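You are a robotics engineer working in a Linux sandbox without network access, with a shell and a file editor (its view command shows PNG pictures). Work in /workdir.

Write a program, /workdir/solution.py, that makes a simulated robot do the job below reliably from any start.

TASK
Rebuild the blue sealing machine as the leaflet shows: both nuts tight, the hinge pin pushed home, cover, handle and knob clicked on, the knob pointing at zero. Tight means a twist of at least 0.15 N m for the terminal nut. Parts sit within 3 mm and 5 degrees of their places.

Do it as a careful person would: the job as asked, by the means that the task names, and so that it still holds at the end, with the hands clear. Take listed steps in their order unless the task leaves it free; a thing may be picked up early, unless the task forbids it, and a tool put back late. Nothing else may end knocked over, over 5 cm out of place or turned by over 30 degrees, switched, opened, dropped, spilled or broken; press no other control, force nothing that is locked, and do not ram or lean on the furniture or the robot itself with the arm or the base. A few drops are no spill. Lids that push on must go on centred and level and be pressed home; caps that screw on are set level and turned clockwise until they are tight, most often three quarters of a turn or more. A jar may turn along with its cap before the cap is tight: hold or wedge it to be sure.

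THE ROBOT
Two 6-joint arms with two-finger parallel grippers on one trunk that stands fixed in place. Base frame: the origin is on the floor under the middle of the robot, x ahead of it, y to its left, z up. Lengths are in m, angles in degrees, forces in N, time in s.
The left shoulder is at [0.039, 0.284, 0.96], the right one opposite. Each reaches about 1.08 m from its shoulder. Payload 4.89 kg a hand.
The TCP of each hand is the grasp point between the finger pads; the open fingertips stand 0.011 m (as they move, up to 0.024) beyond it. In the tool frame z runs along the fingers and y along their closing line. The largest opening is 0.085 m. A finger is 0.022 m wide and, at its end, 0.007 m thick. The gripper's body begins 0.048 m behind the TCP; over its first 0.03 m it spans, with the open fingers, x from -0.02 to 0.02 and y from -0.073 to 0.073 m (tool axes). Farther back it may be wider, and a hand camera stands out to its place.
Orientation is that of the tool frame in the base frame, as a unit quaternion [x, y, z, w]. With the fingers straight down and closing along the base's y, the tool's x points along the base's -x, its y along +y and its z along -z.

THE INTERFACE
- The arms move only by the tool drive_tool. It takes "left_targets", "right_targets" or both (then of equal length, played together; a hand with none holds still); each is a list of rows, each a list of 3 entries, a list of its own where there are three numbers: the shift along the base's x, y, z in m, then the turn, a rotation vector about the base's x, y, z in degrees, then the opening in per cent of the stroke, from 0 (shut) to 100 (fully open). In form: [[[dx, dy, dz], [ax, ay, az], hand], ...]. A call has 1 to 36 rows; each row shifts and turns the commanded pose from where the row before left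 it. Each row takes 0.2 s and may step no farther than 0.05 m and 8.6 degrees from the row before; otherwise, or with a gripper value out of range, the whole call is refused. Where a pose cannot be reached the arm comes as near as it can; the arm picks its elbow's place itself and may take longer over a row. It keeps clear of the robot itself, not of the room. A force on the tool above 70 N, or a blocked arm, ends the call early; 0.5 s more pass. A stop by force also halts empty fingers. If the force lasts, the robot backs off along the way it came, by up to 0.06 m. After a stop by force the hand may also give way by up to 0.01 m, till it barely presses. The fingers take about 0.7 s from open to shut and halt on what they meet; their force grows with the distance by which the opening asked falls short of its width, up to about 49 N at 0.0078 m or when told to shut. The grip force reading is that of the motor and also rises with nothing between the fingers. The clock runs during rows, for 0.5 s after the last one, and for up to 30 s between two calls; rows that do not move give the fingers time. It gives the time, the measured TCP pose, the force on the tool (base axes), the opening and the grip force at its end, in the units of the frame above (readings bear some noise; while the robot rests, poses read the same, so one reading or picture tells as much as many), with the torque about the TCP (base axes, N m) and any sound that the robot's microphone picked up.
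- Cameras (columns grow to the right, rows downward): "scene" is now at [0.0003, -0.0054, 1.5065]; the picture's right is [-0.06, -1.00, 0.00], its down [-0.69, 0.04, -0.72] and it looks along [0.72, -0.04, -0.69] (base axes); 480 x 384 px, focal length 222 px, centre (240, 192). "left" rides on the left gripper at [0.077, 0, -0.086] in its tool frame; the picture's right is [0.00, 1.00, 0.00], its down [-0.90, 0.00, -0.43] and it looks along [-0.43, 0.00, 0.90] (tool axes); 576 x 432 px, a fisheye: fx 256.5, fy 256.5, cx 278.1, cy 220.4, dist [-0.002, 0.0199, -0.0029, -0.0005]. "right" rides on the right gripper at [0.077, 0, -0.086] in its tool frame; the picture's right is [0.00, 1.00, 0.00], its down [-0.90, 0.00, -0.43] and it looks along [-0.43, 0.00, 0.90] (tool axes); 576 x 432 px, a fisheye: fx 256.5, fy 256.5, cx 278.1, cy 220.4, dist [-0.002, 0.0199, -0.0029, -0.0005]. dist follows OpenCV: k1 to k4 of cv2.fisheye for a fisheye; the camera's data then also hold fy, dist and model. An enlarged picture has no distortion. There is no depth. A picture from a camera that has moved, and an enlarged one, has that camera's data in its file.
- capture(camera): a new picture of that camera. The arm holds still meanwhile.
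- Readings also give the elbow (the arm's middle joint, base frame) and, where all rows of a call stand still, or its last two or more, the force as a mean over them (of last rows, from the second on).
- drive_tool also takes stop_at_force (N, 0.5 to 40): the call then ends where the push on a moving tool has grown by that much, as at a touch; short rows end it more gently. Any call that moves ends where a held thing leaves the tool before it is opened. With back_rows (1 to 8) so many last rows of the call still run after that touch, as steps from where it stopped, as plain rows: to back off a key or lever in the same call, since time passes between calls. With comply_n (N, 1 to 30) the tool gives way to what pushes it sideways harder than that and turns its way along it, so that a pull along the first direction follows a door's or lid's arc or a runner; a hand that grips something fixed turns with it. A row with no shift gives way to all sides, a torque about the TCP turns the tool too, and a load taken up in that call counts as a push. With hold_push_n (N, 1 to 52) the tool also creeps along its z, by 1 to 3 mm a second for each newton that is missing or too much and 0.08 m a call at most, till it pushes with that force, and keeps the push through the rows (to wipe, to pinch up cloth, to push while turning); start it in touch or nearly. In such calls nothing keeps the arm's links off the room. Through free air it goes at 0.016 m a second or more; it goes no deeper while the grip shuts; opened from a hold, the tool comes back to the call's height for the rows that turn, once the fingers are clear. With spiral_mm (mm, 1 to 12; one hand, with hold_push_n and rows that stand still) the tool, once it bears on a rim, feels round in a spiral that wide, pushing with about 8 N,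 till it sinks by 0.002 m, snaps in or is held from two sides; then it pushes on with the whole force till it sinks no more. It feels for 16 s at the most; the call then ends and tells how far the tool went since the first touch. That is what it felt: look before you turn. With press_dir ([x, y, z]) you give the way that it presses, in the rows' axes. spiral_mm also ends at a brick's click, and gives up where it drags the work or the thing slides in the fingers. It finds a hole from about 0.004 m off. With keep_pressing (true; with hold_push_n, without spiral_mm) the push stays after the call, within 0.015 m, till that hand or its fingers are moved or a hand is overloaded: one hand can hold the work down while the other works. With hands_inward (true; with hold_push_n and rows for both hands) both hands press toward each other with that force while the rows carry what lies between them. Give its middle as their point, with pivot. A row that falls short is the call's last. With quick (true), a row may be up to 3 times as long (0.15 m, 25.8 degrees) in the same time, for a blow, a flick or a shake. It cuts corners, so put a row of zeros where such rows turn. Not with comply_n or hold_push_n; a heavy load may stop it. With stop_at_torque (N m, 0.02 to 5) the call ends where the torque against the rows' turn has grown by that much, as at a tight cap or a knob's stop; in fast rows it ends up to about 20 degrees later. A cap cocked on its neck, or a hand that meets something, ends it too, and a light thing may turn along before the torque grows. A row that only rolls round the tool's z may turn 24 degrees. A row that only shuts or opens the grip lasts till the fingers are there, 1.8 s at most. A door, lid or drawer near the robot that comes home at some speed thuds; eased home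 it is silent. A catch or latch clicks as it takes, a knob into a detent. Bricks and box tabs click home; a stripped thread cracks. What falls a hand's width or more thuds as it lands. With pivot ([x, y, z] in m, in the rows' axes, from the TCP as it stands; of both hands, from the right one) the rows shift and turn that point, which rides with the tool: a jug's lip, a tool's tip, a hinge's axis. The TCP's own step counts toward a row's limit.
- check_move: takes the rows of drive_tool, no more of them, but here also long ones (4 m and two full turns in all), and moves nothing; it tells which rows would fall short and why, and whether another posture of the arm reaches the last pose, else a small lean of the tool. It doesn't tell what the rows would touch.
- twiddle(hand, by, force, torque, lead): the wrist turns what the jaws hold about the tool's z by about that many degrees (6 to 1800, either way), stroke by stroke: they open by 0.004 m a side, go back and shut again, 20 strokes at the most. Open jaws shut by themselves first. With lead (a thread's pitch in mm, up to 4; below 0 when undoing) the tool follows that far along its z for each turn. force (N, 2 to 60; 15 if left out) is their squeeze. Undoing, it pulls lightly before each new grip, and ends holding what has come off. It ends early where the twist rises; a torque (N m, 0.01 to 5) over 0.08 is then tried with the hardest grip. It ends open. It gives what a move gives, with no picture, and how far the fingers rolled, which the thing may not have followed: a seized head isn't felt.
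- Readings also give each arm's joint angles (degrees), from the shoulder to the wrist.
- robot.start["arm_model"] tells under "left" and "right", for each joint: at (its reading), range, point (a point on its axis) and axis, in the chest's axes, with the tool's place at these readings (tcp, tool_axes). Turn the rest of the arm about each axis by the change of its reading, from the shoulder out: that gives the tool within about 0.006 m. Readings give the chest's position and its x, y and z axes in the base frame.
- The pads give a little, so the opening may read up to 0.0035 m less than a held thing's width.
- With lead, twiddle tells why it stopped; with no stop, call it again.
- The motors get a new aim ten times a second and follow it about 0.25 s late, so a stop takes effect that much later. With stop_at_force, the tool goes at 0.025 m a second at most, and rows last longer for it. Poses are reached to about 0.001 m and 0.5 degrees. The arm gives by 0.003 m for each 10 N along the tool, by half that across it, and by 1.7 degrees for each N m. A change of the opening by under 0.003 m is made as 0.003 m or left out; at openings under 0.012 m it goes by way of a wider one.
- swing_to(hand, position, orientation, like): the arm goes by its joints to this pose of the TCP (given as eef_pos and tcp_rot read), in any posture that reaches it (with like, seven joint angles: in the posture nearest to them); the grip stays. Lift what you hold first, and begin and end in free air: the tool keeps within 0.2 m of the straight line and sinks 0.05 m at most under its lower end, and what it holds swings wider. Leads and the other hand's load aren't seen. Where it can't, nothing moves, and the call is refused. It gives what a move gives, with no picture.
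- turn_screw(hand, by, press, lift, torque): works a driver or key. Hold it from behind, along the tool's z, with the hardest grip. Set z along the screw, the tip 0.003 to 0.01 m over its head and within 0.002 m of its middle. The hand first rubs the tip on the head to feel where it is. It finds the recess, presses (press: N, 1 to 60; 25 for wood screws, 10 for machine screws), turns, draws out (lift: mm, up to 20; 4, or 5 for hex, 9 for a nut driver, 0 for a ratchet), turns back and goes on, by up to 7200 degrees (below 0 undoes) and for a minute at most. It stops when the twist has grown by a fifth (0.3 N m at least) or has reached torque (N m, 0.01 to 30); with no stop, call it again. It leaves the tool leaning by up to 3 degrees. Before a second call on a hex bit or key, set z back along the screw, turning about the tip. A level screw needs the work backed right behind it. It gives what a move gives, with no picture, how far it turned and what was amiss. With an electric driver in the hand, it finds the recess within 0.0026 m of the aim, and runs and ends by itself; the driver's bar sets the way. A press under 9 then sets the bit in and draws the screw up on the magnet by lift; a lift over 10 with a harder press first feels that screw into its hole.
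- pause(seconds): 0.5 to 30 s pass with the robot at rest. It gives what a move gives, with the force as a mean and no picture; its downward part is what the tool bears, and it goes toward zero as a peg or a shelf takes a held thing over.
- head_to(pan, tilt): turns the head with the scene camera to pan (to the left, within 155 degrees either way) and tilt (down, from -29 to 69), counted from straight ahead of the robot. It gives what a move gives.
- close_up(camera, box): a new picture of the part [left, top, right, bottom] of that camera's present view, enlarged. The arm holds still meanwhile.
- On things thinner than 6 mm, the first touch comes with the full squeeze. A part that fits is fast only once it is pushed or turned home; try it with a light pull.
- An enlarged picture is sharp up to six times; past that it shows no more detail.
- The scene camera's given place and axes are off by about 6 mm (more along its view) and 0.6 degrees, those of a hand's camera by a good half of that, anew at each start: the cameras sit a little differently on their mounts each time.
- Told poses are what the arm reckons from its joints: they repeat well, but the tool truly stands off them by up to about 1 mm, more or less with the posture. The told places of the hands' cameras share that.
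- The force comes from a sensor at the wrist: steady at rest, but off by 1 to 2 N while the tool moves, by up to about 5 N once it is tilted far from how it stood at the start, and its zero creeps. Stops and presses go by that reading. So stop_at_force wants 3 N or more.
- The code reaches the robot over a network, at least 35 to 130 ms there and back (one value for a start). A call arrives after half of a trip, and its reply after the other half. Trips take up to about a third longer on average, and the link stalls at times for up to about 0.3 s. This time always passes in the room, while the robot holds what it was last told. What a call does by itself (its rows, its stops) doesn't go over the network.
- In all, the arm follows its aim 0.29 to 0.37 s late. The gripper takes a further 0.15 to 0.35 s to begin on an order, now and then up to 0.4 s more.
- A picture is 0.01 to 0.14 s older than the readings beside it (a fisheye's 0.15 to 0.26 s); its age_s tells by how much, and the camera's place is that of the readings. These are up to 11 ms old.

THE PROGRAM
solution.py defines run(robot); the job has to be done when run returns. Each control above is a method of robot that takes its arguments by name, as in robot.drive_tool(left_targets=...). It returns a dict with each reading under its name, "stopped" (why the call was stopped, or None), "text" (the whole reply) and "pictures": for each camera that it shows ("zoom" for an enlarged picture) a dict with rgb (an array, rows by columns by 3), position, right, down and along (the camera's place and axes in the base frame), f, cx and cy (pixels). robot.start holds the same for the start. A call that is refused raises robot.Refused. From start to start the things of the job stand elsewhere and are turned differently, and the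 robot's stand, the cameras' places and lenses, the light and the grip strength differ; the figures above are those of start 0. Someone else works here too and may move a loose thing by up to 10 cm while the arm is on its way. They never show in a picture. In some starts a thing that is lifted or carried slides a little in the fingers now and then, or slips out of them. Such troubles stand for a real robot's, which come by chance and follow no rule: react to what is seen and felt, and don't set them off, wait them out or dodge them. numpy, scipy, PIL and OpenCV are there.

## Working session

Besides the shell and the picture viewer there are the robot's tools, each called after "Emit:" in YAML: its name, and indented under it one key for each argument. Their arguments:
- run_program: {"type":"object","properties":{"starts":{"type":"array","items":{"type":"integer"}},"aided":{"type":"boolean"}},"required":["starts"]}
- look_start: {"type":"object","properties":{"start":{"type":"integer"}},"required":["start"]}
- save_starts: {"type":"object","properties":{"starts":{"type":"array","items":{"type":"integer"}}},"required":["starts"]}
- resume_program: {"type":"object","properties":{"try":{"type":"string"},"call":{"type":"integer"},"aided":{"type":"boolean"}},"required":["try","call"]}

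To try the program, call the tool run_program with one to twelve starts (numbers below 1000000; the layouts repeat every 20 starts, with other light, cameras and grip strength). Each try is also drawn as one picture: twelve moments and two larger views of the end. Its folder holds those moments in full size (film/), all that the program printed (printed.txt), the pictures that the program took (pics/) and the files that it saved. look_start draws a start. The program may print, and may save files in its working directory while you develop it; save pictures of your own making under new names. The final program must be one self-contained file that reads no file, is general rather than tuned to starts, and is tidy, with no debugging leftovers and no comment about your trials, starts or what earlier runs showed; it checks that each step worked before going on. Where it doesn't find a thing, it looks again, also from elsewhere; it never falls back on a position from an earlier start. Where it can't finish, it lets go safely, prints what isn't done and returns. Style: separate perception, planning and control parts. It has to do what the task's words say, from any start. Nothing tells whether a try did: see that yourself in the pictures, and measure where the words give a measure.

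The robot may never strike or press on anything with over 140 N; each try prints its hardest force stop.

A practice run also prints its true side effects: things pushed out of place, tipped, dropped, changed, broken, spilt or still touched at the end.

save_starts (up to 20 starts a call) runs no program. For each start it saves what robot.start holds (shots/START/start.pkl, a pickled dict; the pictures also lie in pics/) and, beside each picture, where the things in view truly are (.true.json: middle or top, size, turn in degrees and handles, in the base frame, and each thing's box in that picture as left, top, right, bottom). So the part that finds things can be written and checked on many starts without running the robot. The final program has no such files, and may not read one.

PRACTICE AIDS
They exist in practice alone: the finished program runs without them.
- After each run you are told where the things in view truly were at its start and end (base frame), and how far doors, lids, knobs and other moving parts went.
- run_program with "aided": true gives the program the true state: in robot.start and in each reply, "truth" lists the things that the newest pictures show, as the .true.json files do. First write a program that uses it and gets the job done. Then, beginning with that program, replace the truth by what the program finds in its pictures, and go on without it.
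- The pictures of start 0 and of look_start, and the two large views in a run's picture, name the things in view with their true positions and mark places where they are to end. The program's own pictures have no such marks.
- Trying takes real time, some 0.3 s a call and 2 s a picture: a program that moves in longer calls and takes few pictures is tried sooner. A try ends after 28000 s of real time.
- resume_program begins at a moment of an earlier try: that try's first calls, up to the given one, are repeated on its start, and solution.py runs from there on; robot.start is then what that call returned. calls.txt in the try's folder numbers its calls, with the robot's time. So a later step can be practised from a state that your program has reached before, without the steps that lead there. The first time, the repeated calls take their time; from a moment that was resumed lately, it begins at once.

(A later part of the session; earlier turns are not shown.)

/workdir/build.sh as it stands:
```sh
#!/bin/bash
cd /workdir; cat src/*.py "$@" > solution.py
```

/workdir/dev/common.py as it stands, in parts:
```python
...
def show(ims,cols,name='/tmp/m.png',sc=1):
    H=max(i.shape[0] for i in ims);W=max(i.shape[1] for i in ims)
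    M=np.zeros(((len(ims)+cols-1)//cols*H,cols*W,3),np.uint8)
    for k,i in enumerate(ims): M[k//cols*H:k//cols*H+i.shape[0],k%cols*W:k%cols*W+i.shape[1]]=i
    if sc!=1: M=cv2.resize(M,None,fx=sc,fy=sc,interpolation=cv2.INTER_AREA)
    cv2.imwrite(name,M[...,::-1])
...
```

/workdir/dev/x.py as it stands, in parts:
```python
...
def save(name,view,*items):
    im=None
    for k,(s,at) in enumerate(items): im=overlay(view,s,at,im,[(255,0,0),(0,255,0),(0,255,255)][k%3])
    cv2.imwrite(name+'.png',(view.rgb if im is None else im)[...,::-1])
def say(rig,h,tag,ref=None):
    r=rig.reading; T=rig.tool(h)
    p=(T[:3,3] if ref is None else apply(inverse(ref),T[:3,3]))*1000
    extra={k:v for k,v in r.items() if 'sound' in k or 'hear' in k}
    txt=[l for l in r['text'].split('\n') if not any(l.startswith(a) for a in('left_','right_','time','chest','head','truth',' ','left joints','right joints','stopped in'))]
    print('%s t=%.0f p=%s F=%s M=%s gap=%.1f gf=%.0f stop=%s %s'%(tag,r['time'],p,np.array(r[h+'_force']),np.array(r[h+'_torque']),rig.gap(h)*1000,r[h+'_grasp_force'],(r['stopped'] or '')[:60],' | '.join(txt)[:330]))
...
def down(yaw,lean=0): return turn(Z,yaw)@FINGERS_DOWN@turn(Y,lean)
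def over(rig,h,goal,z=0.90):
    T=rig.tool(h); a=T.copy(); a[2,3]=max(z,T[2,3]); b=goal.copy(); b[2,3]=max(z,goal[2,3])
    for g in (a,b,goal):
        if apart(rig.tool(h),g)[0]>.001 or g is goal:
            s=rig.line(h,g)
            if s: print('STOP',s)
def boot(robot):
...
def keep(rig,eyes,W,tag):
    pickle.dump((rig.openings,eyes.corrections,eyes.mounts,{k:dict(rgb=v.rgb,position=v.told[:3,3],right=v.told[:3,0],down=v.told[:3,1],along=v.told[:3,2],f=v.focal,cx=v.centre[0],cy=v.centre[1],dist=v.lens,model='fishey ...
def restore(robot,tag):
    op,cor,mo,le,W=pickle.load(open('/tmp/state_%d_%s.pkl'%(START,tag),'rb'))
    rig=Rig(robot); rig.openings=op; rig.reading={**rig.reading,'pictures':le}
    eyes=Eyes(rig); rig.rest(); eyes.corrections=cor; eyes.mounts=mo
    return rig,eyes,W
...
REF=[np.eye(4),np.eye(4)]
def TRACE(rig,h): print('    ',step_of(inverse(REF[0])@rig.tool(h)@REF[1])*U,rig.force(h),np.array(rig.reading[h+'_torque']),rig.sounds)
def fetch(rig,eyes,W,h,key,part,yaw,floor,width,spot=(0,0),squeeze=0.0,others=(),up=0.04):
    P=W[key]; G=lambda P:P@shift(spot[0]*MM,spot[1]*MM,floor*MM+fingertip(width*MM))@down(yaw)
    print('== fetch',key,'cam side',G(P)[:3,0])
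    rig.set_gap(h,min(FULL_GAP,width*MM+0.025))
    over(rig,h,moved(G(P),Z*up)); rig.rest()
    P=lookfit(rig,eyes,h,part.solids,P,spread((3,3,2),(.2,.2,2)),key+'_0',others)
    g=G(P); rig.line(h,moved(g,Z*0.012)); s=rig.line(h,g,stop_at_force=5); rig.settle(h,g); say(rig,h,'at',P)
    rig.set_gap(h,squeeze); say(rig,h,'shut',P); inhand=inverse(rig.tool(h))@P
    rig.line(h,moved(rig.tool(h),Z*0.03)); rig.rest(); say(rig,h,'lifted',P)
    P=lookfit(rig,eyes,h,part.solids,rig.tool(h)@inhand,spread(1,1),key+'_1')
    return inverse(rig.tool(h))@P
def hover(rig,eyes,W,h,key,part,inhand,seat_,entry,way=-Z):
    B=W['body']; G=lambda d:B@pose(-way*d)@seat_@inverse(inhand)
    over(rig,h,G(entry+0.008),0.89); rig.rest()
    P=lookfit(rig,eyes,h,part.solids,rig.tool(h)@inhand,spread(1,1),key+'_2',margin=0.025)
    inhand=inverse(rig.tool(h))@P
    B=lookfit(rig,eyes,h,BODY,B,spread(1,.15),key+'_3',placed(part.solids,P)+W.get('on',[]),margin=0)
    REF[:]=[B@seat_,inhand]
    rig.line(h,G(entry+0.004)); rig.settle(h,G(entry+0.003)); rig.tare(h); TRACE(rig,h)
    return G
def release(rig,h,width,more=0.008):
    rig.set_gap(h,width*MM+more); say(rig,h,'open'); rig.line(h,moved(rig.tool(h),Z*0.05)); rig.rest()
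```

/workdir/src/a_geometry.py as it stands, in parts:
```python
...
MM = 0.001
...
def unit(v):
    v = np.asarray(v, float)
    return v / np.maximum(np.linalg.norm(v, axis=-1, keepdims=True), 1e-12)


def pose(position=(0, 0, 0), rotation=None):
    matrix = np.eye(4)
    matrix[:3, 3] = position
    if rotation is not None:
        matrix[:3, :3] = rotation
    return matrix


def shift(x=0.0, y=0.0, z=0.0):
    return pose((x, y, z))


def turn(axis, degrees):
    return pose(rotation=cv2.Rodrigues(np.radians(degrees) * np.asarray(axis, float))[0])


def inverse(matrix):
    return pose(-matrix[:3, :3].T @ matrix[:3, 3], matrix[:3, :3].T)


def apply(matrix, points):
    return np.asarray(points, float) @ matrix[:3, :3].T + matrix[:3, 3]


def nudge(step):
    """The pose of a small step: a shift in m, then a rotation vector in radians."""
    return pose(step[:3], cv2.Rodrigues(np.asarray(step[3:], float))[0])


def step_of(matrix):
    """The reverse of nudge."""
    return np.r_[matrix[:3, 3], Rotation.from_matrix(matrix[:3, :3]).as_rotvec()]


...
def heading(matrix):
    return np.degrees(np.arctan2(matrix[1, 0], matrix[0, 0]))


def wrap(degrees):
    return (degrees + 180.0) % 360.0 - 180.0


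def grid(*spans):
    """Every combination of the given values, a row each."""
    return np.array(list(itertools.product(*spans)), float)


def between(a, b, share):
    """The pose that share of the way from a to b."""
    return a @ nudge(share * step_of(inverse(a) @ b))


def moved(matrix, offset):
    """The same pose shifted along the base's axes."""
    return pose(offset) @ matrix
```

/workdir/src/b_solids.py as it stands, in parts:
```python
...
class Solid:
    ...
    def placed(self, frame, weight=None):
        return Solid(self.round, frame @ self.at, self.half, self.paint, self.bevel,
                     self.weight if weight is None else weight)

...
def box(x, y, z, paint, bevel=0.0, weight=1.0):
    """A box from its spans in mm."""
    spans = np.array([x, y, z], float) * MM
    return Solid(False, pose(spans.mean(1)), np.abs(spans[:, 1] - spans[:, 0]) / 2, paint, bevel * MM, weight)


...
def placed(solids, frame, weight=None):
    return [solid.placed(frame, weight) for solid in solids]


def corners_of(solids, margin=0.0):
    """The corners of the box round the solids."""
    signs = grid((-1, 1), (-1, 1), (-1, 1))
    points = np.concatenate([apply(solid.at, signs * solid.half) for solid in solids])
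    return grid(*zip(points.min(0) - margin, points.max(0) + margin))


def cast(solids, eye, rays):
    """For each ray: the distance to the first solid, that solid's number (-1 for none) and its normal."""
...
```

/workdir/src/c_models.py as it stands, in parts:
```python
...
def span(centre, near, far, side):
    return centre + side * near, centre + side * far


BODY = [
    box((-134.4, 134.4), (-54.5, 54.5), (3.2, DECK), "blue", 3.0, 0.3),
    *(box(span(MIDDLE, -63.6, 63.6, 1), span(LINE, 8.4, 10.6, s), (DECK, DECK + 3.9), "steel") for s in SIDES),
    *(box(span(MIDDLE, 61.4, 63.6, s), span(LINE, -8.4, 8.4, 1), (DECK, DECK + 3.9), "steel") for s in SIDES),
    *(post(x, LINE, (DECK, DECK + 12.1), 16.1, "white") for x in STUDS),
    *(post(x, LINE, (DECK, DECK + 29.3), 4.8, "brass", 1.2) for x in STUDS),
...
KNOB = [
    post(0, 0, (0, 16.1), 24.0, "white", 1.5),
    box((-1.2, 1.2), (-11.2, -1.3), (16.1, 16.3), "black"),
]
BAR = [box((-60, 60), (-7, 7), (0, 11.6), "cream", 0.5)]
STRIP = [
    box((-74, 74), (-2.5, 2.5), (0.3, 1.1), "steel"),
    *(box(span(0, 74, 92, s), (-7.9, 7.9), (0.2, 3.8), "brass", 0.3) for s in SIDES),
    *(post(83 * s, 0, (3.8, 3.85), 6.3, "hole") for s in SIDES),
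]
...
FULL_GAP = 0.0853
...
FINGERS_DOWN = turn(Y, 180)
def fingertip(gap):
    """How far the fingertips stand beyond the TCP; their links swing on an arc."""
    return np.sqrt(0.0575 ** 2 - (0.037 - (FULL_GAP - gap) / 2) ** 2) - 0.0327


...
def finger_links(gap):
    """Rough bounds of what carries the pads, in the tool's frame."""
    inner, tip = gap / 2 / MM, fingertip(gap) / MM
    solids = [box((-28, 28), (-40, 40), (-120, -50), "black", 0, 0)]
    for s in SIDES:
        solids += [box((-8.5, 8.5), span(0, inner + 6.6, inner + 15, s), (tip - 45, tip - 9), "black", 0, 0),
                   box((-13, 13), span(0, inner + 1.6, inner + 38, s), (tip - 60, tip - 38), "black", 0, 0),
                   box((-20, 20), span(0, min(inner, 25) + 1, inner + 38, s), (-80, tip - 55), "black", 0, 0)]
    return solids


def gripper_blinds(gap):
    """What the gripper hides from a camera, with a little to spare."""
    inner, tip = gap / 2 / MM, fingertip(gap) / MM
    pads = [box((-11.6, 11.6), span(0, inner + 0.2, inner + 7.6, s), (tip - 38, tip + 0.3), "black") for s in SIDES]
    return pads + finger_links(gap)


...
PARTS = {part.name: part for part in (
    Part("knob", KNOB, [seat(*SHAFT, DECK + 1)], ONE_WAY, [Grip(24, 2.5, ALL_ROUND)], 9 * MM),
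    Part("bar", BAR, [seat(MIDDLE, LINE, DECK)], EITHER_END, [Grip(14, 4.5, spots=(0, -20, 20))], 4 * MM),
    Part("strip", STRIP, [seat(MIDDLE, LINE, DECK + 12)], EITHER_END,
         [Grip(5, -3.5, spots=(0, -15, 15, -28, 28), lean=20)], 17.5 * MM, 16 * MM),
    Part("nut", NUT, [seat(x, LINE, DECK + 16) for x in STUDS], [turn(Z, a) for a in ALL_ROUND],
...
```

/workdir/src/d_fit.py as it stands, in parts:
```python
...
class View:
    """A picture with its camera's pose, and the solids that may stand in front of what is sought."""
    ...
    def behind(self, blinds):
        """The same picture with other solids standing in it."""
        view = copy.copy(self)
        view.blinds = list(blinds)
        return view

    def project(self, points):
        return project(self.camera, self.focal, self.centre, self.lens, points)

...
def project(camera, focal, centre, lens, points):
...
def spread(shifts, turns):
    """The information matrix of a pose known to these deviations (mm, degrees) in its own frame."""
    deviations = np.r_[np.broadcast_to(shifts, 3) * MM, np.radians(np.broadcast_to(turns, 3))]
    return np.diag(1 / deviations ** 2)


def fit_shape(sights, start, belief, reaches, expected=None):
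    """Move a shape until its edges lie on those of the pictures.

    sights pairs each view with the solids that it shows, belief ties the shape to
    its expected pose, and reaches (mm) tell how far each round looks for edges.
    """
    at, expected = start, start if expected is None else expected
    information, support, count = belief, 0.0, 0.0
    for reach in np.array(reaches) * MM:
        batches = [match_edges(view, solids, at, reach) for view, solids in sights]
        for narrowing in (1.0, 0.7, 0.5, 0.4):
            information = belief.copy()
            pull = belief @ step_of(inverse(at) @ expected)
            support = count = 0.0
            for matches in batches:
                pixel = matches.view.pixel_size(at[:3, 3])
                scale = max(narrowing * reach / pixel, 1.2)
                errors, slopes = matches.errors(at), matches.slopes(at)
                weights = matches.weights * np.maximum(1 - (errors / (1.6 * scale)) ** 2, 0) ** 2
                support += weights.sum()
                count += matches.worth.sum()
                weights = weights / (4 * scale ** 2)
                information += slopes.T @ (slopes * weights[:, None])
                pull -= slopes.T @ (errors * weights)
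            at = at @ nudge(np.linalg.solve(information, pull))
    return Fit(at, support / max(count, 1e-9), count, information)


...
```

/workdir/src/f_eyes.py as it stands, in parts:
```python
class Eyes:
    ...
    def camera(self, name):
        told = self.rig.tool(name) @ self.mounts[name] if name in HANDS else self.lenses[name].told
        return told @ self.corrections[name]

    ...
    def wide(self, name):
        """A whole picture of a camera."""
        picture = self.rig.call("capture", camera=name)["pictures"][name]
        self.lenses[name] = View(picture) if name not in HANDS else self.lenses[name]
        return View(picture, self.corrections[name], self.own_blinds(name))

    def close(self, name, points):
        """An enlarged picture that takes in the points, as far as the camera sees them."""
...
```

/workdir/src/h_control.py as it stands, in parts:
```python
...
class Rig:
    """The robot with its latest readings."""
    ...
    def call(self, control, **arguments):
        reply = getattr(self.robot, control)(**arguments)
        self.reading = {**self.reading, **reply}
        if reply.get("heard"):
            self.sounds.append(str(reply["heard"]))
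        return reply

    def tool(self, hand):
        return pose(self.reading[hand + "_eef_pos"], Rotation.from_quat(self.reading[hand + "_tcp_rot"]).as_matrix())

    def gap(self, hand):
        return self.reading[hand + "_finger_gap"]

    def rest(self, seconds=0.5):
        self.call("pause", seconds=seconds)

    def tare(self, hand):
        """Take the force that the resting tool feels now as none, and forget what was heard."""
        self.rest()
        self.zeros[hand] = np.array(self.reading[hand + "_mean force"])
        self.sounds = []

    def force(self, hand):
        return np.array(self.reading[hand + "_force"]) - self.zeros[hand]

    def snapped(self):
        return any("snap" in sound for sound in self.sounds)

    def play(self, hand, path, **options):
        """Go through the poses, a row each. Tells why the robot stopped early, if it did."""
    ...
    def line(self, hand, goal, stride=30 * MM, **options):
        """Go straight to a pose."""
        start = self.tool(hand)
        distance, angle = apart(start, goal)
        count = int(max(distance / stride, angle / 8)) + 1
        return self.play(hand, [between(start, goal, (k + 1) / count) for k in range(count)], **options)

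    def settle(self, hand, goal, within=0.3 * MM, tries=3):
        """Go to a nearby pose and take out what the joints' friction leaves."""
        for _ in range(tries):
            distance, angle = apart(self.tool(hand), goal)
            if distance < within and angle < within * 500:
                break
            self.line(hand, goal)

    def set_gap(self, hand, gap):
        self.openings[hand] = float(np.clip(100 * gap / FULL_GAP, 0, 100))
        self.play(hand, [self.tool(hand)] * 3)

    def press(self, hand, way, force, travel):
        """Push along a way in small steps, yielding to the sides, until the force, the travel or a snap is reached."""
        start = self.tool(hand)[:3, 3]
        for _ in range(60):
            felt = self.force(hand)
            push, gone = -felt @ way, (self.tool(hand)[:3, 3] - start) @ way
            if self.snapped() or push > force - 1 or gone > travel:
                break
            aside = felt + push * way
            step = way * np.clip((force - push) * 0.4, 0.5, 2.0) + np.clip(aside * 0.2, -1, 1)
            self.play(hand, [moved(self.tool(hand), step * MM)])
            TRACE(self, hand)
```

```bash
cd /workdir; head -c 1200 runs/015_start0/printed.txt
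```

```text
arrive [-0.6   0.2  -0.8   0.08  0.24 -0.08]
axis 0 [-0.3 -0.3  0.5  0.4  0.4  0.4  1.5  1.5  1.5  1.5  1.5  1.5  1.5  1.5  0.5  0.5  0.5  0.5  0.5 -0.6]
axis 1 [0.2 0.3 0.3 1.2 1.1 1.1 1.1 1.1 2.2 2.2 2.2 2.2 2.2 1.  1.  1.  1.  1.  0.1 0.2]
axis 2 [-0.1 -0.1 -0.1  0.9  0.9  0.9  0.9  0.9  2.   1.9  1.9  1.9  0.7  0.8  0.8  0.8  0.8 -0.1 -0.1 -0.1]
now [-0.5   0.1  -0.1   0.08  0.24 -0.16]
none mean [-0.48 -0.03  0.01  0.07  0.23 -0.16] sd [0.18 0.08 0.27 0.03 0.03 0.  ]
dither mean [-0.36  0.09 -0.33  0.07  0.23 -0.16] sd [0.29 0.26 0.26 0.03 0.03 0.  ]
dither2 mean [ 0.47  0.49  0.41  0.08  0.24 -0.16] sd [0.44 0.31 0.2  0.   0.   0.  ]
same way mean [ 0.46  0.98  0.62  0.08  0.24 -0.16] sd [0.22 0.19 0.32 0.   0.   0.  ]
down [ 1.    1.   -1.8   0.08  0.24 -0.16]
down [ 1.1   1.2  -3.6   0.08  0.24 -0.16]
down [ 0.9   1.1  -5.8   0.08  0.24 -0.16]
down [ 0.9   0.9  -7.9   0.08  0.24 -0.16]
down [ 1.    0.9  -9.3   0.08  0.24 -0.16]
down [  0.9    0.9  -11.5    0.08   0.24  -0.16]
```

```bash
cd /workdir; cat > dev/e10.py <<'E'
def run(robot):
    rig=Rig(robot); rng=np.random.default_rng(1)
    rig.line('right',shift(0.45,-0.40,1.1)@FINGERS_DOWN)
    h='left'; G0=shift(0.80,0.0,0.93)@down(90); rig.line(h,G0)
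    def err(): return np.r_[(rig.tool(h)[:3,3]-G[:3,3])*1000,Rotation.from_matrix(rig.tool(h)[:3,:3]@G[:3,:3].T).as_rotvec(degrees=True)]
    for name,back,n in (('4mm',4,1),('8mm',8,1),('4mm hold',4,2),('8mm hold',8,2)):
        E=[]
        for k in range(6):
            G=G0@nudge(np.r_[rng.normal(size=3)*.001,rng.normal(size=3)*.005]); e=[]
            for it in range(3):
                rig.play(h,[moved(G,Z*back*MM)]*n+[G]); e.append(err())
            rig.play(h,[moved(rig.tool(h),-Z*.002*(j+1)) for j in range(2)],stop_at_force=4); e.append(err()+[0,0,4,0,0,0])
            E.append(e)
        print(name); print(np.c_[np.mean(E,0),np.std(E,0)])
E
./build.sh dev/x.py dev/e10.py
```

```text
(no output)
```

Emit:
run_program:
  starts: [0]
  aided: true

```text
start 0: the program ran to its end; ended at 119 s after 98 calls; force stops 0; side effects: none; picture: runs/016_start0/film.png
truly, at the start (base frame, m): sealing machine body middle [0.792, -0.039, 0.781], turned -85.0 degrees; insulating bar middle [0.679, 0.139, 0.736], turned -93.0 degrees; heating strip middle [0.66, -0.048, 0.748], turned -93.0 degrees; pressing arm middle [0.7, -0.304, 0.751], turned -88.0 degrees; hinge pin middle [0.777, -0.258, 0.755], turned -110.0 degrees; terminal nut middle [0.802, 0.303, 0.736], turned -9.0 degrees; terminal nut middle [0.795, 0.145, 0.736], turned 72.0 degrees; strip cover middle [0.715, 0.279, 0.738], turned -115.0 degrees; arm handle middle [0.886, 0.225, 0.737], turned 77.0 degrees; timer knob middle [0.914, -0.321, 0.738], turned -123.0 degrees; strip rest middle [0.66, -0.048, 0.738], turned -93.0 degrees; pin rest middle [0.777, -0.259, 0.743], turned -110.0 degrees
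truly, at the end (base frame, m): sealing machine body middle [0.792, -0.039, 0.781], turned -85.0 degrees; insulating bar middle [0.679, 0.139, 0.736], turned -93.0 degrees; heating strip middle [0.66, -0.048, 0.748], turned -93.0 degrees; pressing arm middle [0.7, -0.304, 0.751], turned -88.0 degrees; hinge pin middle [0.777, -0.258, 0.755], turned -110.0 degrees; terminal nut middle [0.802, 0.303, 0.736], turned -9.0 degrees; terminal nut middle [0.795, 0.145, 0.736], turned 72.0 degrees; strip cover middle [0.715, 0.279, 0.738], turned -115.0 degrees; arm handle middle [0.886, 0.225, 0.737], turned 77.0 degrees; timer knob middle [0.914, -0.321, 0.738], turned -123.0 degrees; leaflet middle [0.988, -0.045, 0.863], turned -91.0 degrees; strip rest middle [0.66, -0.048, 0.738], turned -93.0 degrees; pin rest middle [0.777, -0.259, 0.743], turned -110.0 degrees
4mm
[[ 0.36  0.03 -0.02 -0.01 -0.04  0.04  0.5   0.3   0.22  0.13  0.18  0.11]
 [-0.37 -0.18  0.18 -0.01 -0.01  0.1   0.36  0.16  0.46  0.13  0.24  0.11]
 [ 0.08  0.02 -0.11 -0.03 -0.02 -0.12  0.39  0.41  0.4   0.24  0.21  0.14]
 [ 0.15  0.13 -0.09 -0.03 -0.02 -0.12  0.34  0.35  0.29  0.24  0.21  0.14]]
8mm
[[-0.16 -0.02 -0.1   0.09  0.12  0.    0.18  0.15  0.31  0.07  0.17  0.2 ]
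 [ 0.13  0.18 -0.14  0.08 -0.06  0.    0.24  0.2   0.36  0.09  0.17  0.22]
 [-0.09 -0.12  0.2  -0.16 -0.03  0.    0.24  0.32  0.37  0.22  0.2   0.24]
 [ 0.01 -0.1   0.21 -0.16 -0.06  0.    0.23  0.24  0.29  0.22  0.16  0.24]]
4mm hold
[[-0.23 -0.19 -0.   -0.12  0.15 -0.15  0.17  0.18  0.2   0.14  0.25  0.13]
 [ 0.06  0.05  0.01  0.15 -0.09  0.09  0.32  0.22  0.24  0.14  0.19  0.19]
 [-0.09  0.05 -0.15 -0.01 -0.03  0.04  0.24  0.21  0.34  0.26  0.17  0.3 ]
 [ 0.06  0.03 -0.04  0.03 -0.02  0.01  0.2   0.18  0.29  0.22  0.16  0.28]]
8mm hold
[[-0.08 -0.06 -0.28 -0.04  0.08  0.1   0.31  0.39  0.11  0.16  0.25  0.2 ]
 [ 0.12  0.26 -0.18  0.    0.06  0.03  0.35  0.3   0.18  0.16  0.14  0.22]
 [-0.11 -0.16  0.3   0.02 -0.17 -0.09  0.48  0.51  0.2   0.29  0.23  0.17]
 [-0.1  -0.11  0.42  0.02 -0.17 -0.09  0.46  0.42  0.29  0.29  0.23  0.17]]
```

```bash
cd /workdir; cat > dev/e10.py <<'E'
def run(robot):
    rig=Rig(robot); rng=np.random.default_rng(1)
    rig.line('right',shift(0.45,-0.40,1.1)@FINGERS_DOWN)
    h='left'; G=shift(0.80,0.0,0.93)@down(90); rig.line(h,G); rig.rest(1)
    C=np.zeros(6); log=[]
    def err(): return np.r_[(rig.tool(h)[:3,3]-G[:3,3])*1000,Rotation.from_matrix(rig.tool(h)[:3,:3]@G[:3,:3].T).as_rotvec(degrees=True)]
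    def rows(tag,*steps,**kw):
        steps=[np.r_[s,np.zeros(6-len(s))] for s in steps]
        rig.call('drive_tool',left_targets=[[list(s[:3]*MM),list(s[3:]),100] for s in steps],**kw); C[:]+=np.sum(steps,0)
        log.append((tag,C.copy(),err(),np.array(steps)))
    rows('0',[0,0,0])
    for k in range(14): rows('x',[.3,0,0])
    for k in range(14): rows('x',[-.3,0,0])
    for k in range(10): rows('rz',[0,0,0,0,0,.15])
    for k in range(10): rows('rz',[0,0,0,0,0,-.15])
    for k in range(5): rows('loop',[0,0,20],[0,0,-20])
    for k in range(5): rows('loop0',[0,0,20],[0,0,-20],[0,0,0],[0,0,0])
    for k in range(5): rows('looprot',[0,0,0,0,0,5],[0,0,0,0,0,-5])
    for k in range(6): rows('x+rot',[.3,0,0,0,0,3],[0,0,0,0,0,-3])
    for k in range(6): rows('x+tilt',[-.3,0,0,2,0,0],[0,0,0,-2,0,0])
    for k in range(6): rows('rz+z',[0,0,5,0,0,.15],[0,0,-5])
    pickle.dump(log,open('log.pkl','wb'))
E
./build.sh dev/x.py dev/e10.py
```

```text
(no output)
```

Emit:
run_program:
  starts: [0]
  aided: true

```text
start 0: the program ran to its end; ended at 90 s after 85 calls; force stops 0; side effects: none; picture: runs/017_start0/film.png
truly, at the start (base frame, m): sealing machine body middle [0.792, -0.039, 0.781], turned -85.0 degrees; insulating bar middle [0.679, 0.139, 0.736], turned -93.0 degrees; heating strip middle [0.66, -0.048, 0.748], turned -93.0 degrees; pressing arm middle [0.7, -0.304, 0.751], turned -88.0 degrees; hinge pin middle [0.777, -0.258, 0.755], turned -110.0 degrees; terminal nut middle [0.802, 0.303, 0.736], turned -9.0 degrees; terminal nut middle [0.795, 0.145, 0.736], turned 72.0 degrees; strip cover middle [0.715, 0.279, 0.738], turned -115.0 degrees; arm handle middle [0.886, 0.225, 0.737], turned 77.0 degrees; timer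 knob middle [0.914, -0.321, 0.738], turned -123.0 degrees; strip rest middle [0.66, -0.048, 0.738], turned -93.0 degrees; pin rest middle [0.777, -0.259, 0.743], turned -110.0 degrees
truly, at the end (base frame, m): sealing machine body middle [0.792, -0.039, 0.781], turned -85.0 degrees; insulating bar middle [0.679, 0.139, 0.736], turned -93.0 degrees; heating strip middle [0.66, -0.048, 0.748], turned -93.0 degrees; pressing arm middle [0.7, -0.304, 0.751], turned -88.0 degrees; hinge pin middle [0.777, -0.258, 0.755], turned -110.0 degrees; terminal nut middle [0.802, 0.303, 0.736], turned -9.0 degrees; terminal nut middle [0.795, 0.145, 0.736], turned 72.0 degrees; strip cover middle [0.715, 0.279, 0.738], turned -115.0 degrees; arm handle middle [0.886, 0.225, 0.737], turned 77.0 degrees; timer knob middle [0.914, -0.321, 0.738], turned -123.0 degrees; leaflet middle [0.988, -0.045, 0.863], turned -91.0 degrees; strip rest middle [0.66, -0.048, 0.738], turned -93.0 degrees; pin rest middle [0.777, -0.259, 0.743], turned -110.0 degrees
```

```bash
cd /workdir; python -c "
import pickle,numpy as np
np.set_printoptions(suppress=True,precision=2,linewidth=200)
last=None
for t,c,e,s in pickle.load(open('runs/017_start0/log.pkl','rb')):
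    if last is None or np.abs(e-last).max()>.11 or t not in('x','rz'): print(t,'%.1f %.2f'%(c[0],c[5]),' '.join('%.1f'%v for v in e[:3]),' '.join('%.2f'%v for v in e[3:]))
    last=e
"
```

```text
0 0.0 0.00 -0.9 0.2 -0.4 -0.00 0.16 -0.16
x 0.3 0.00 0.4 0.2 -0.7 -0.00 0.16 -0.16
x 1.2 0.00 1.3 -0.1 -0.5 -0.00 0.16 -0.16
x 2.4 0.00 2.2 -0.2 -0.5 -0.00 0.16 -0.16
x 2.7 0.00 2.2 -0.3 -0.3 -0.00 0.16 -0.16
x 3.3 0.00 3.1 -0.2 -0.4 -0.00 0.16 -0.16
x 4.2 0.00 4.1 -0.3 -0.3 -0.00 0.16 -0.16
x 3.6 0.00 3.0 -0.2 -0.5 -0.00 0.16 -0.16
x 2.7 0.00 2.2 -0.1 -0.2 -0.00 0.16 -0.16
x 1.8 0.00 1.0 -0.1 -0.5 -0.00 0.16 -0.16
x 0.6 0.00 0.0 0.1 -0.4 -0.00 0.16 -0.16
rz 0.0 0.15 0.0 0.1 -0.5 -0.00 0.16 0.32
rz 0.0 0.60 0.0 -0.0 -0.5 -0.00 0.16 0.81
rz 0.0 1.20 0.0 -0.0 -0.5 -0.00 0.16 1.30
rz 0.0 0.90 0.0 -0.0 -0.5 -0.00 0.16 0.81
rz 0.0 0.30 0.0 -0.0 -0.5 -0.00 0.16 0.32
loop 0.0 -0.00 -0.3 -0.0 -0.3 -0.00 0.16 0.32
loop 0.0 -0.00 -0.3 -0.0 -0.3 -0.00 0.16 0.32
loop 0.0 -0.00 -0.3 0.5 0.0 -0.00 0.16 0.32
loop 0.0 -0.00 -0.7 -0.0 -0.5 -0.00 0.16 0.32
loop 0.0 -0.00 -0.9 -0.1 -0.4 -0.00 0.16 0.32
loop0 0.0 -0.00 -0.5 0.7 0.0 -0.00 0.16 0.32
loop0 0.0 -0.00 -0.7 0.6 0.0 -0.00 0.16 0.32
loop0 0.0 -0.00 -0.7 0.5 -0.2 -0.00 0.16 0.32
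loop0 0.0 -0.00 -0.5 0.4 -0.1 -0.00 0.16 0.32
loop0 0.0 -0.00 -0.4 0.3 -0.3 -0.00 0.16 0.32
looprot 0.0 -0.00 -0.5 0.3 -0.2 -0.00 0.16 0.00
looprot 0.0 -0.00 -0.5 0.2 -0.2 -0.00 0.16 0.00
looprot 0.0 -0.00 -0.6 0.2 -0.2 -0.00 0.16 0.16
looprot 0.0 -0.00 -0.2 0.1 0.0 -0.00 0.16 0.00
looprot 0.0 -0.00 -0.2 0.1 0.0 -0.00 0.16 0.00
x+rot 0.3 -0.00 -0.3 0.1 -0.1 -0.00 0.16 0.00
x+rot 0.6 -0.00 0.4 -0.2 -0.1 -0.00 0.16 0.16
x+rot 0.9 -0.00 0.3 -0.3 -0.2 -0.00 0.16 0.16
x+rot 1.2 -0.00 0.3 -0.3 -0.2 -0.00 0.16 0.16
x+rot 1.5 -0.00 1.3 -0.1 -0.6 -0.00 0.32 -0.08
x+rot 1.8 -0.00 1.3 0.1 -0.2 -0.00 0.16 0.00
x+tilt 1.5 -0.00 1.4 0.1 -0.4 0.16 0.16 0.00
x+tilt 1.2 -0.00 1.0 -0.0 0.2 0.16 0.16 0.00
x+tilt 0.9 -0.00 0.1 0.6 -0.1 0.16 0.16 0.00
x+tilt 0.6 -0.00 0.2 0.5 -0.5 0.16 0.16 0.00
x+tilt 0.3 -0.00 0.1 0.5 -0.3 -0.24 0.24 0.00
x+tilt 0.0 -0.00 -0.6 0.1 -0.3 -0.00 0.16 0.00
rz+z 0.0 0.15 -0.6 -0.0 0.1 -0.00 0.16 0.00
rz+z 0.0 0.30 -0.6 -0.0 -0.2 -0.00 0.16 0.00
rz+z 0.0 0.45 -0.6 -0.0 0.0 -0.00 0.16 0.49
rz+z 0.0 0.60 -0.6 -0.0 -0.3 -0.00 0.16 0.49
rz+z 0.0 0.75 0.0 -0.0 -0.5 -0.00 0.16 0.49
rz+z 0.0 0.90 -0.2 -0.1 0.0 -0.00 0.16 0.97
```

```bash
cd /workdir
cat > dev/e11.py <<'E'
def run(robot):
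    rig,eyes=boot(robot); log=[]
    h='left'; rig.line(h,shift(0.45,0.45,1.0)@FINGERS_DOWN)
    rig.line('right',shift(0.45,0.25,1.0)@turn(X,70)@turn(Z,0)@FINGERS_DOWN) if 0 else None
    for g in (.005,.015,.025,.036,.05,.0853):
        rig.set_gap(h,g); rig.rest(); T=rig.tool(h)
        v=eyes.close(h,apply(T,grid((-.04,.03),(-g/2-.03,g/2+.03),(-.06,.03))))
        log.append(dict(pic=rig.reading['pictures']['zoom'],cor=eyes.corrections[h],T=T,gap=rig.gap(h)))
    # the left gripper seen by the right camera
    rig.set_gap(h,0.03)
    rig.line('right',shift(0.42,-0.12,1.05)@turn(X,55)@turn(Z,-90)@FINGERS_DOWN)
    for yaw in (0,90):
        rig.line(h,shift(0.42,0.22,0.92)@down(yaw)); rig.rest(); eyes.wide('right')
        log.append(dict(pic=rig.reading['pictures']['right'],cor=eyes.corrections['right'],T=rig.tool(h),gap=rig.gap(h),joints=rig.reading['left_joint angles']))
    pickle.dump(log,open('log.pkl','wb'))
E
./build.sh dev/x.py dev/e11.py
```

```text
(no output)
```

Emit:
run_program:
  starts: [1]
  aided: true

```text
start 1: the program ran to its end; ended at 52 s after 41 calls; force stops 0; side effects: none; picture: runs/018_start1/film.png
truly, at the start (base frame, m): sealing machine body middle [0.793, -0.069, 0.781], turned -94.0 degrees; insulating bar middle [0.614, 0.182, 0.736], turned -96.0 degrees; heating strip middle [0.676, 0.0, 0.748], turned -94.0 degrees; pressing arm middle [0.681, -0.349, 0.751], turned 115.0 degrees; hinge pin middle [0.819, -0.278, 0.755], turned -93.0 degrees; terminal nut middle [0.786, 0.238, 0.736], turned -85.0 degrees; terminal nut middle [0.832, 0.133, 0.736], turned 68.0 degrees; strip cover middle [0.675, 0.167, 0.738], turned -70.0 degrees; arm handle middle [0.983, 0.229, 0.737], turned 174.0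 degrees; timer knob middle [0.824, -0.339, 0.738], turned 103.0 degrees; strip rest middle [0.676, 0.0, 0.738], turned -94.0 degrees
truly, at the end (base frame, m): sealing machine body middle [0.793, -0.069, 0.781], turned -94.0 degrees; insulating bar middle [0.614, 0.182, 0.736], turned -96.0 degrees; heating strip middle [0.676, 0.0, 0.748], turned -94.0 degrees; pressing arm middle [0.681, -0.349, 0.751], turned 115.0 degrees; hinge pin middle [0.819, -0.278, 0.755], turned -93.0 degrees; terminal nut middle [0.786, 0.238, 0.736], turned -85.0 degrees; terminal nut middle [0.832, 0.133, 0.736], turned 68.0 degrees; strip cover middle [0.675, 0.167, 0.738], turned -70.0 degrees; arm handle middle [0.983, 0.229, 0.737], turned 174.0 degrees; timer knob middle [0.824, -0.339, 0.738], turned 103.0 degrees; strip rest middle [0.676, 0.0, 0.738], turned -94.0 degrees
True [ 2.53  0.4   2.56  0.04  0.1  -0.03]
True [ 1.45  0.65 -1.69 -0.16  0.03  0.2 ]
```

```bash
cd /workdir; cat > dev/t9.py <<'E'
exec(open('/workdir/dev/common.py').read())
L=pickle.load(open('/workdir/runs/018_start1/log.pkl','rb'))
def mask(v,solids):
    u,w=np.meshgrid(np.arange(v.size[0]),np.arange(v.size[1])); d=(np.stack([u,w],-1).reshape(-1,2)+.5-v.centre)/v.focal
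    if v.lens is not None:
        r=np.linalg.norm(d,axis=1,keepdims=True); th=r.copy()
        for _ in range(8): th=r/(1+sum(k*th**(2*n+2) for n,k in enumerate(v.lens)))
        rays=np.c_[d/r*np.sin(th),np.cos(th)]
    else: rays=unit(np.c_[d,np.ones(len(d))])
    return (cast(solids,v.eye,rays@v.camera[:3,:3].T)[1]>=0).reshape(v.size[::-1]).astype(np.uint8)
ims=[]
for k in (0,2,4,6,7):
    l=L[k]; v=View(l['pic'],l['cor']); im=(255*(v.rgb/255.)**.6).astype(np.uint8)
    m=mask(v,placed(gripper_blinds(l['gap'])+(EXTRA if k>5 and 'EXTRA' in globals() else []),l['T']))
    im[cv2.morphologyEx(m,cv2.MORPH_GRADIENT,np.ones((2,2),np.uint8))>0]=(255,0,0)
    if k>5:
        for a in (X,Y,Z):
            for s in range(-300,101,20) if a is Z else range(-120,121,20):
                p=v.project(apply(l['T'],a*s*MM+(0 if a is Z else -Z*.1))); cv2.circle(im,tuple(np.round(p).astype(int)),2 if s%100==0 else 1,(0,255,0),-1)
    ims.append(im)
show(ims,3)
E
python dev/t9.py
```

```text
(no output)
```

View /tmp/m.png

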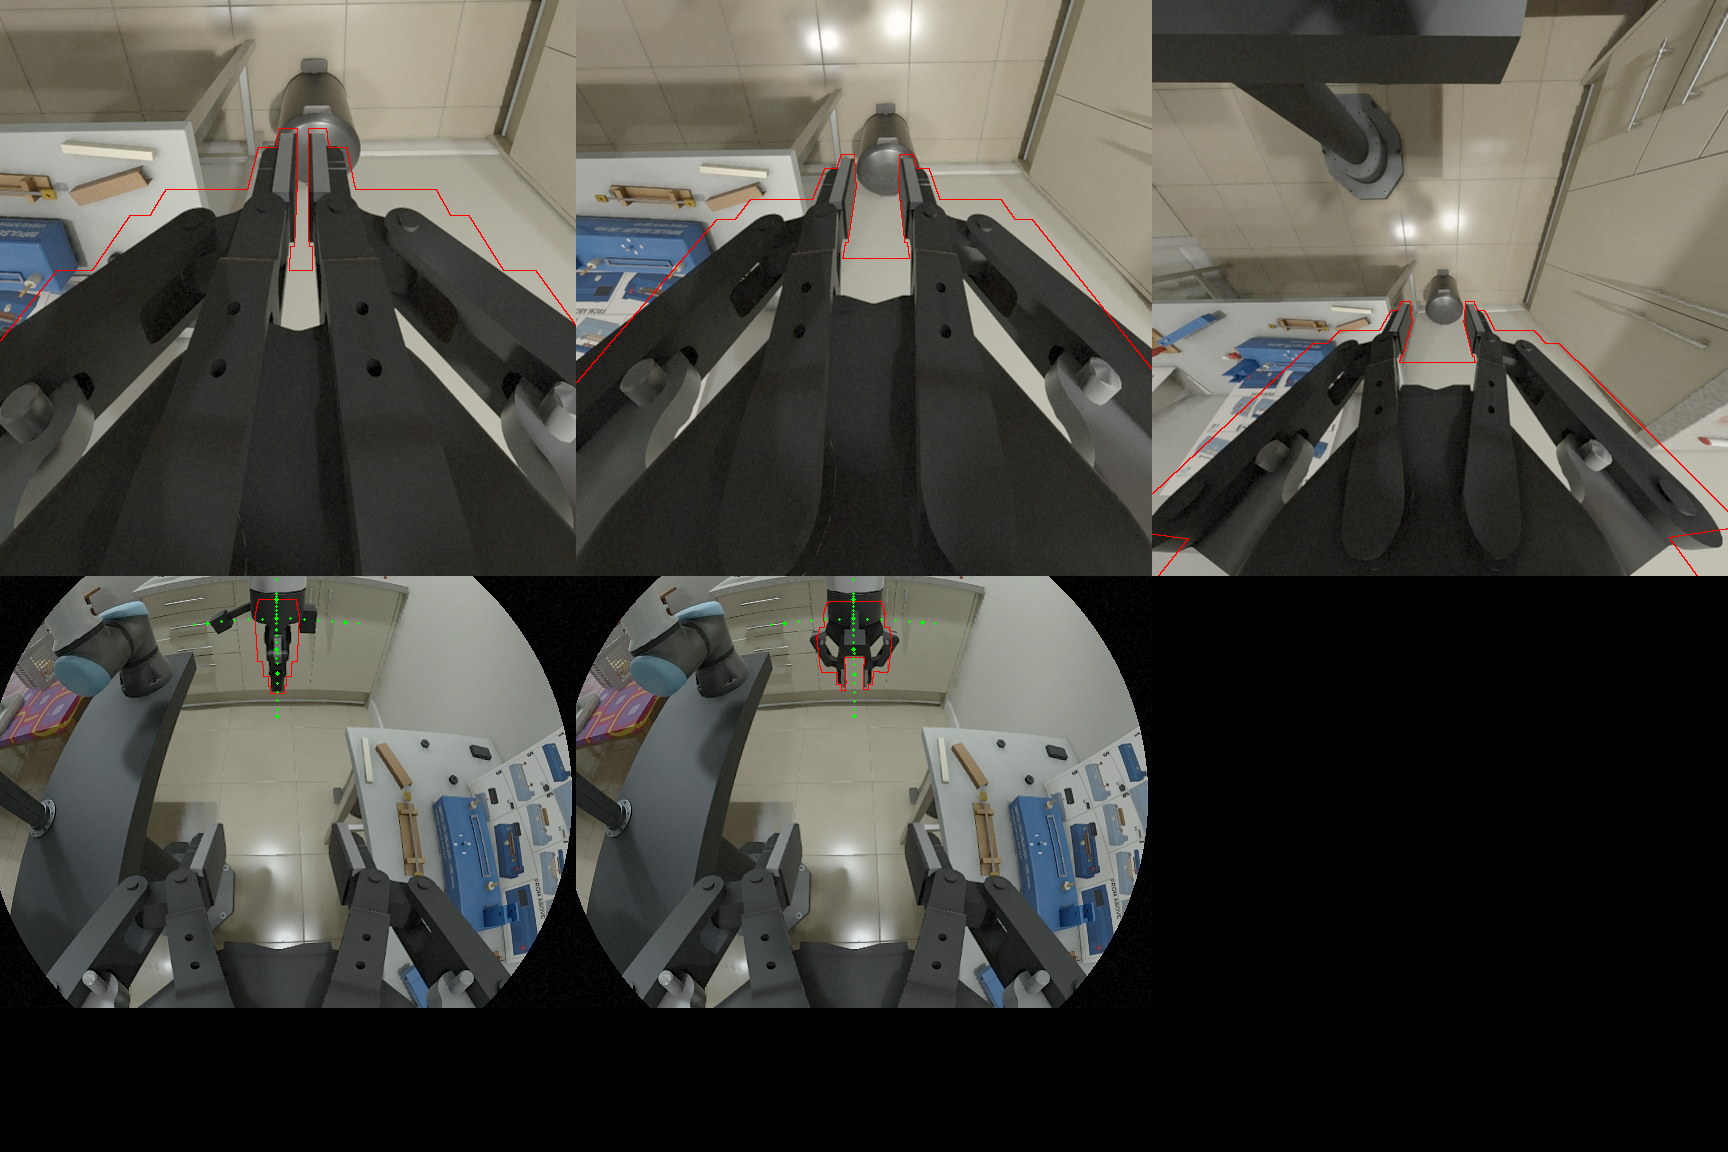

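```bash
cd /workdir
python - <<'E'
s=open('/workdir/src/c_models.py').read()
s=s.replace('''    solids = [box((-28, 28), (-40, 40), (-120, -50), "black", 0, 0)]
''','''    solids = [box((-24, 28), (-75, 75), (-130, -66), "black", 0, 0)]
''').replace('''box((-13, 13), span(0, inner + 1.6, inner + 38, s), (tip - 60, tip - 38), "black", 0, 0),
                   box((-20, 20), span(0, min(inner, 25) + 1, inner + 38, s), (-80, tip - 55), "black", 0, 0)]''','''box((-13, 13), span(0, inner + 2.2, inner + 34, s), (tip - 60, tip - 39), "black", 0, 0),
                   box((-20, 20), span(0, min(inner, 4 + inner / 2) + 2, inner + 42, s), (-80, tip - 57), "black", 0, 0)]''')
open('/workdir/src/c_models.py','w').write(s)
s=open('/workdir/src/d_fit.py').read()
s=s.replace("weights = weights / (4 * scale ** 2)","weights = weights / scale ** 2")
open('/workdir/src/d_fit.py','w').write(s)
s=open('/workdir/src/h_control.py').read()
a=s.index('    def settle('); b=s.index('    def set_gap(')
s=s[:a]+'''    def align(self, hand, goal, way, probes, within=0.25 * MM):
        """Come to rest at a pose, so that the probes (tool frame) are in line along the way.

        The joints stick, so each try swings out a little and comes back.
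        """
        self.line(hand, goal)
        for attempt in range(10):
            here = self.tool(hand)
            miss = apply(here, probes) - apply(goal, probes)
            if np.linalg.norm(np.cross(miss, way), axis=1).max() < within * (1 + attempt / 8):
                break
            aim = between(here, goal, 0.6)
            aside = turn(way, 137 * attempt)[:3, :3] @ unit(np.cross(way, X + Y + Z))
            out = moved(aim @ turn(Z, 1.5 * (-1) ** attempt), (2.5 * aside - 4 * way) * MM)
            self.play(hand, [out, moved(aim, -3 * MM * way), aim])
        print('      align',attempt,miss[0]*1000)

'''+s[b:]
a=s.index('    def press(')
s=s[:a]+'''    def press(self, hand, way, force, travel, twist=np.inf):
        """Push along a way in small steps, yielding to the sides.

        It ends at the force, at the travel, at a snap, or where the torque has grown by twist.
        """
        start, slack = self.tool(hand)[:3, 3], np.array(self.reading[hand + "_torque"])
        for _ in range(80):
            felt = self.force(hand)
            push, gone = -felt @ way, (self.tool(hand)[:3, 3] - start) @ way
            strain = np.linalg.norm(self.reading[hand + "_torque"] - slack)
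            if self.snapped() or push > force or gone > travel or strain > twist:
                break
            aside = felt + push * way
            aside *= np.clip(1 - 1.0 / max(np.linalg.norm(aside), 1e-6), 0, 1)
            step = way * np.clip((force - push) * 0.5, 1.0, 2.0) + np.clip(aside * 0.2, -1, 1)
            self.play(hand, [moved(self.tool(hand), step * MM)])
            TRACE(self, hand)


'''
open('/workdir/src/h_control.py','w').write(s)
s=open('/workdir/dev/x.py').read()
a=s.index('def TRACE')
s=s[:a]+'''def TRACE(rig,h):
    f=lambda v,p:' '.join('%.*f'%(p,x) for x in v)
    print('    ',f(step_of(inverse(REF[0])@rig.tool(h)@REF[1])*U,1),'F',f(rig.force(h),0),'M',f(rig.reading[h+'_torque'],2),*rig.sounds)
LOG=[]
def shots(rig,eyes,h,regions,wide=False):
    vs=[]
    for r in ([None] if wide else [])+list(regions):
        vs.append(eyes.wide(h) if r is None else eyes.close(h,r))
        LOG.append(dict(pic=rig.reading['pictures'][h if r is None else 'zoom'],cor=eyes.corrections[h],T=rig.tool(h),gap=rig.gap(h),hand=h))
    return vs
def fitv(vs,solids,at,belief,name,others=(),reaches=(3,1.5,.7,.4)):
    vs=[v.behind(v.blinds+list(others)) for v in vs]
    f=fit_shape([(v,solids) for v in vs],at,belief,reaches)
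    print(name,'d',step_of(inverse(at)@f.at)*U,'sup %.2f n %d'%(f.support,f.count))
    for k,v in enumerate(vs): save('%s%s'%(name,'abcd'[k]),v,(solids,f.at))
    for l in LOG[-len(vs):]: l.setdefault('fits',{})[name]=f.at
    return f.at
def fetch(rig,eyes,W,h,key,part,yaw,floor,width,spot=(0,0),squeeze=0.0,others=(),up=0.04):
    P=W[key]; G=lambda P:P@shift(spot[0]*MM,spot[1]*MM,floor*MM+fingertip(width*MM))@down(yaw)
    print('== fetch',key,'cam side',G(P)[:3,0])
    rig.set_gap(h,min(FULL_GAP,width*MM+0.025))
    over(rig,h,moved(G(P),Z*up)); rig.rest()
    P=fitv(shots(rig,eyes,h,[apply(P,corners_of(part.solids,.012))]),part.solids,P,spread((3,3,2),(.2,.2,2)),key+'_0',others)
    g=G(P); rig.line(h,moved(g,Z*0.012)); s=rig.line(h,g,stop_at_force=5)
    rig.set_gap(h,squeeze); say(rig,h,'shut',P); inhand=inverse(rig.tool(h))@P
    rig.line(h,moved(rig.tool(h),Z*0.03)); rig.rest()
    return inhand
def hover(rig,eyes,W,h,key,part,inhand,seat_,entry,probes,way=-Z,z=0.89):
    B=W['body']; G=lambda d:B@pose(-way*d)@seat_@inverse(inhand)
    if z: over(rig,h,G(entry+0.008),z)
    else: rig.line(h,G(entry+0.008))
    rig.rest(); P=rig.tool(h)@inhand; probes=np.array(probes)*MM
    vs=shots(rig,eyes,h,[apply(P,p+grid(*[(-.025,.025)]*3)) for p in probes],True)
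    P=fitv(vs,part.solids,P,spread(1.5,1),key+'_2')
    inhand=inverse(rig.tool(h))@P
    B=W['body']=fitv(vs,BODY,B,spread(2,.15),key+'_3',placed(part.solids,P)+W.get('on',[]))
    REF[:]=[B@seat_,inhand]
    rig.align(h,G(entry+0.003),B[:3,:3]@way,apply(inhand,probes)); rig.tare(h); TRACE(rig,h)
    W['inhand']=inhand; W['ref']=list(REF)
    return G
def release(rig,h,width,more=0.008,up=0.05):
    rig.set_gap(h,width*MM+more); rig.line(h,moved(rig.tool(h),Z*up)); rig.rest()
def check(rig,eyes,W,h,key,solids):
    S=REF[0]; vs=shots(rig,eyes,h,[apply(S,corners_of(solids,.02))],True)
    B=fitv(vs,BODY,W['body'],spread(2,.15),key+'_5',placed(solids,S)+W.get('on',[]))
    S=B@inverse(W['body'])@S; W['body']=B
    P=fitv(vs,solids,S,spread(3,2),key+'_4',placed(BODY,B)+W.get('on',[]))
    W['on']=W.get('on',[])+placed(solids,P); pickle.dump(LOG,open('log.pkl','wb'))
'''
open('/workdir/dev/x.py','w').write(s)
E
cat > dev/e9.py <<'E'
def run(robot):
    rig,eyes,W=restore(robot,'a'); h='right'
    release(rig,h,24); over(rig,h,shift(0.45,-0.40,1.0)@FINGERS_DOWN)
    B=W['body']; W['on']=placed(KNOB,W['S'])
    h='left'; part=PARTS['bar']
    inhand=fetch(rig,eyes,W,h,'bar',part,180,5.0,14)
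    G=hover(rig,eyes,W,h,'bar',part,inhand,part.seats[0],0.004,[(-50,0,0),(50,0,0)])
    rig.press(h,-Z,4,0.012)
    release(rig,h,14); check(rig,eyes,W,h,'bar',BAR)
    part=PARTS['strip']
    inhand=fetch(rig,eyes,W,h,'strip',part,180,-2.5,5)
    G=hover(rig,eyes,W,h,'strip',part,inhand,part.seats[0],0.0175,[(-83,0,0),(83,0,0)])
    rig.press(h,-Z,3,0.025,0.15)
    release(rig,h,5); check(rig,eyes,W,h,'strip',STRIP)
    part=PARTS['nut']
    inhand=fetch(rig,eyes,W,h,'nut2',part,wrap(5-heading(W['nut2'])),2,23)
    G=hover(rig,eyes,W,h,'nut',part,inhand,part.seats[0]@turn(Z,wrap(heading(W['nut2'])-heading(B))),0.0135,[(0,0,0)])
    keep(rig,eyes,W,'b'); pickle.dump(LOG,open('log.pkl','wb'))
    rig.press(h,-Z,6,0.025)
E
./build.sh dev/x.py dev/e9.py
```

```text
(no output)
```

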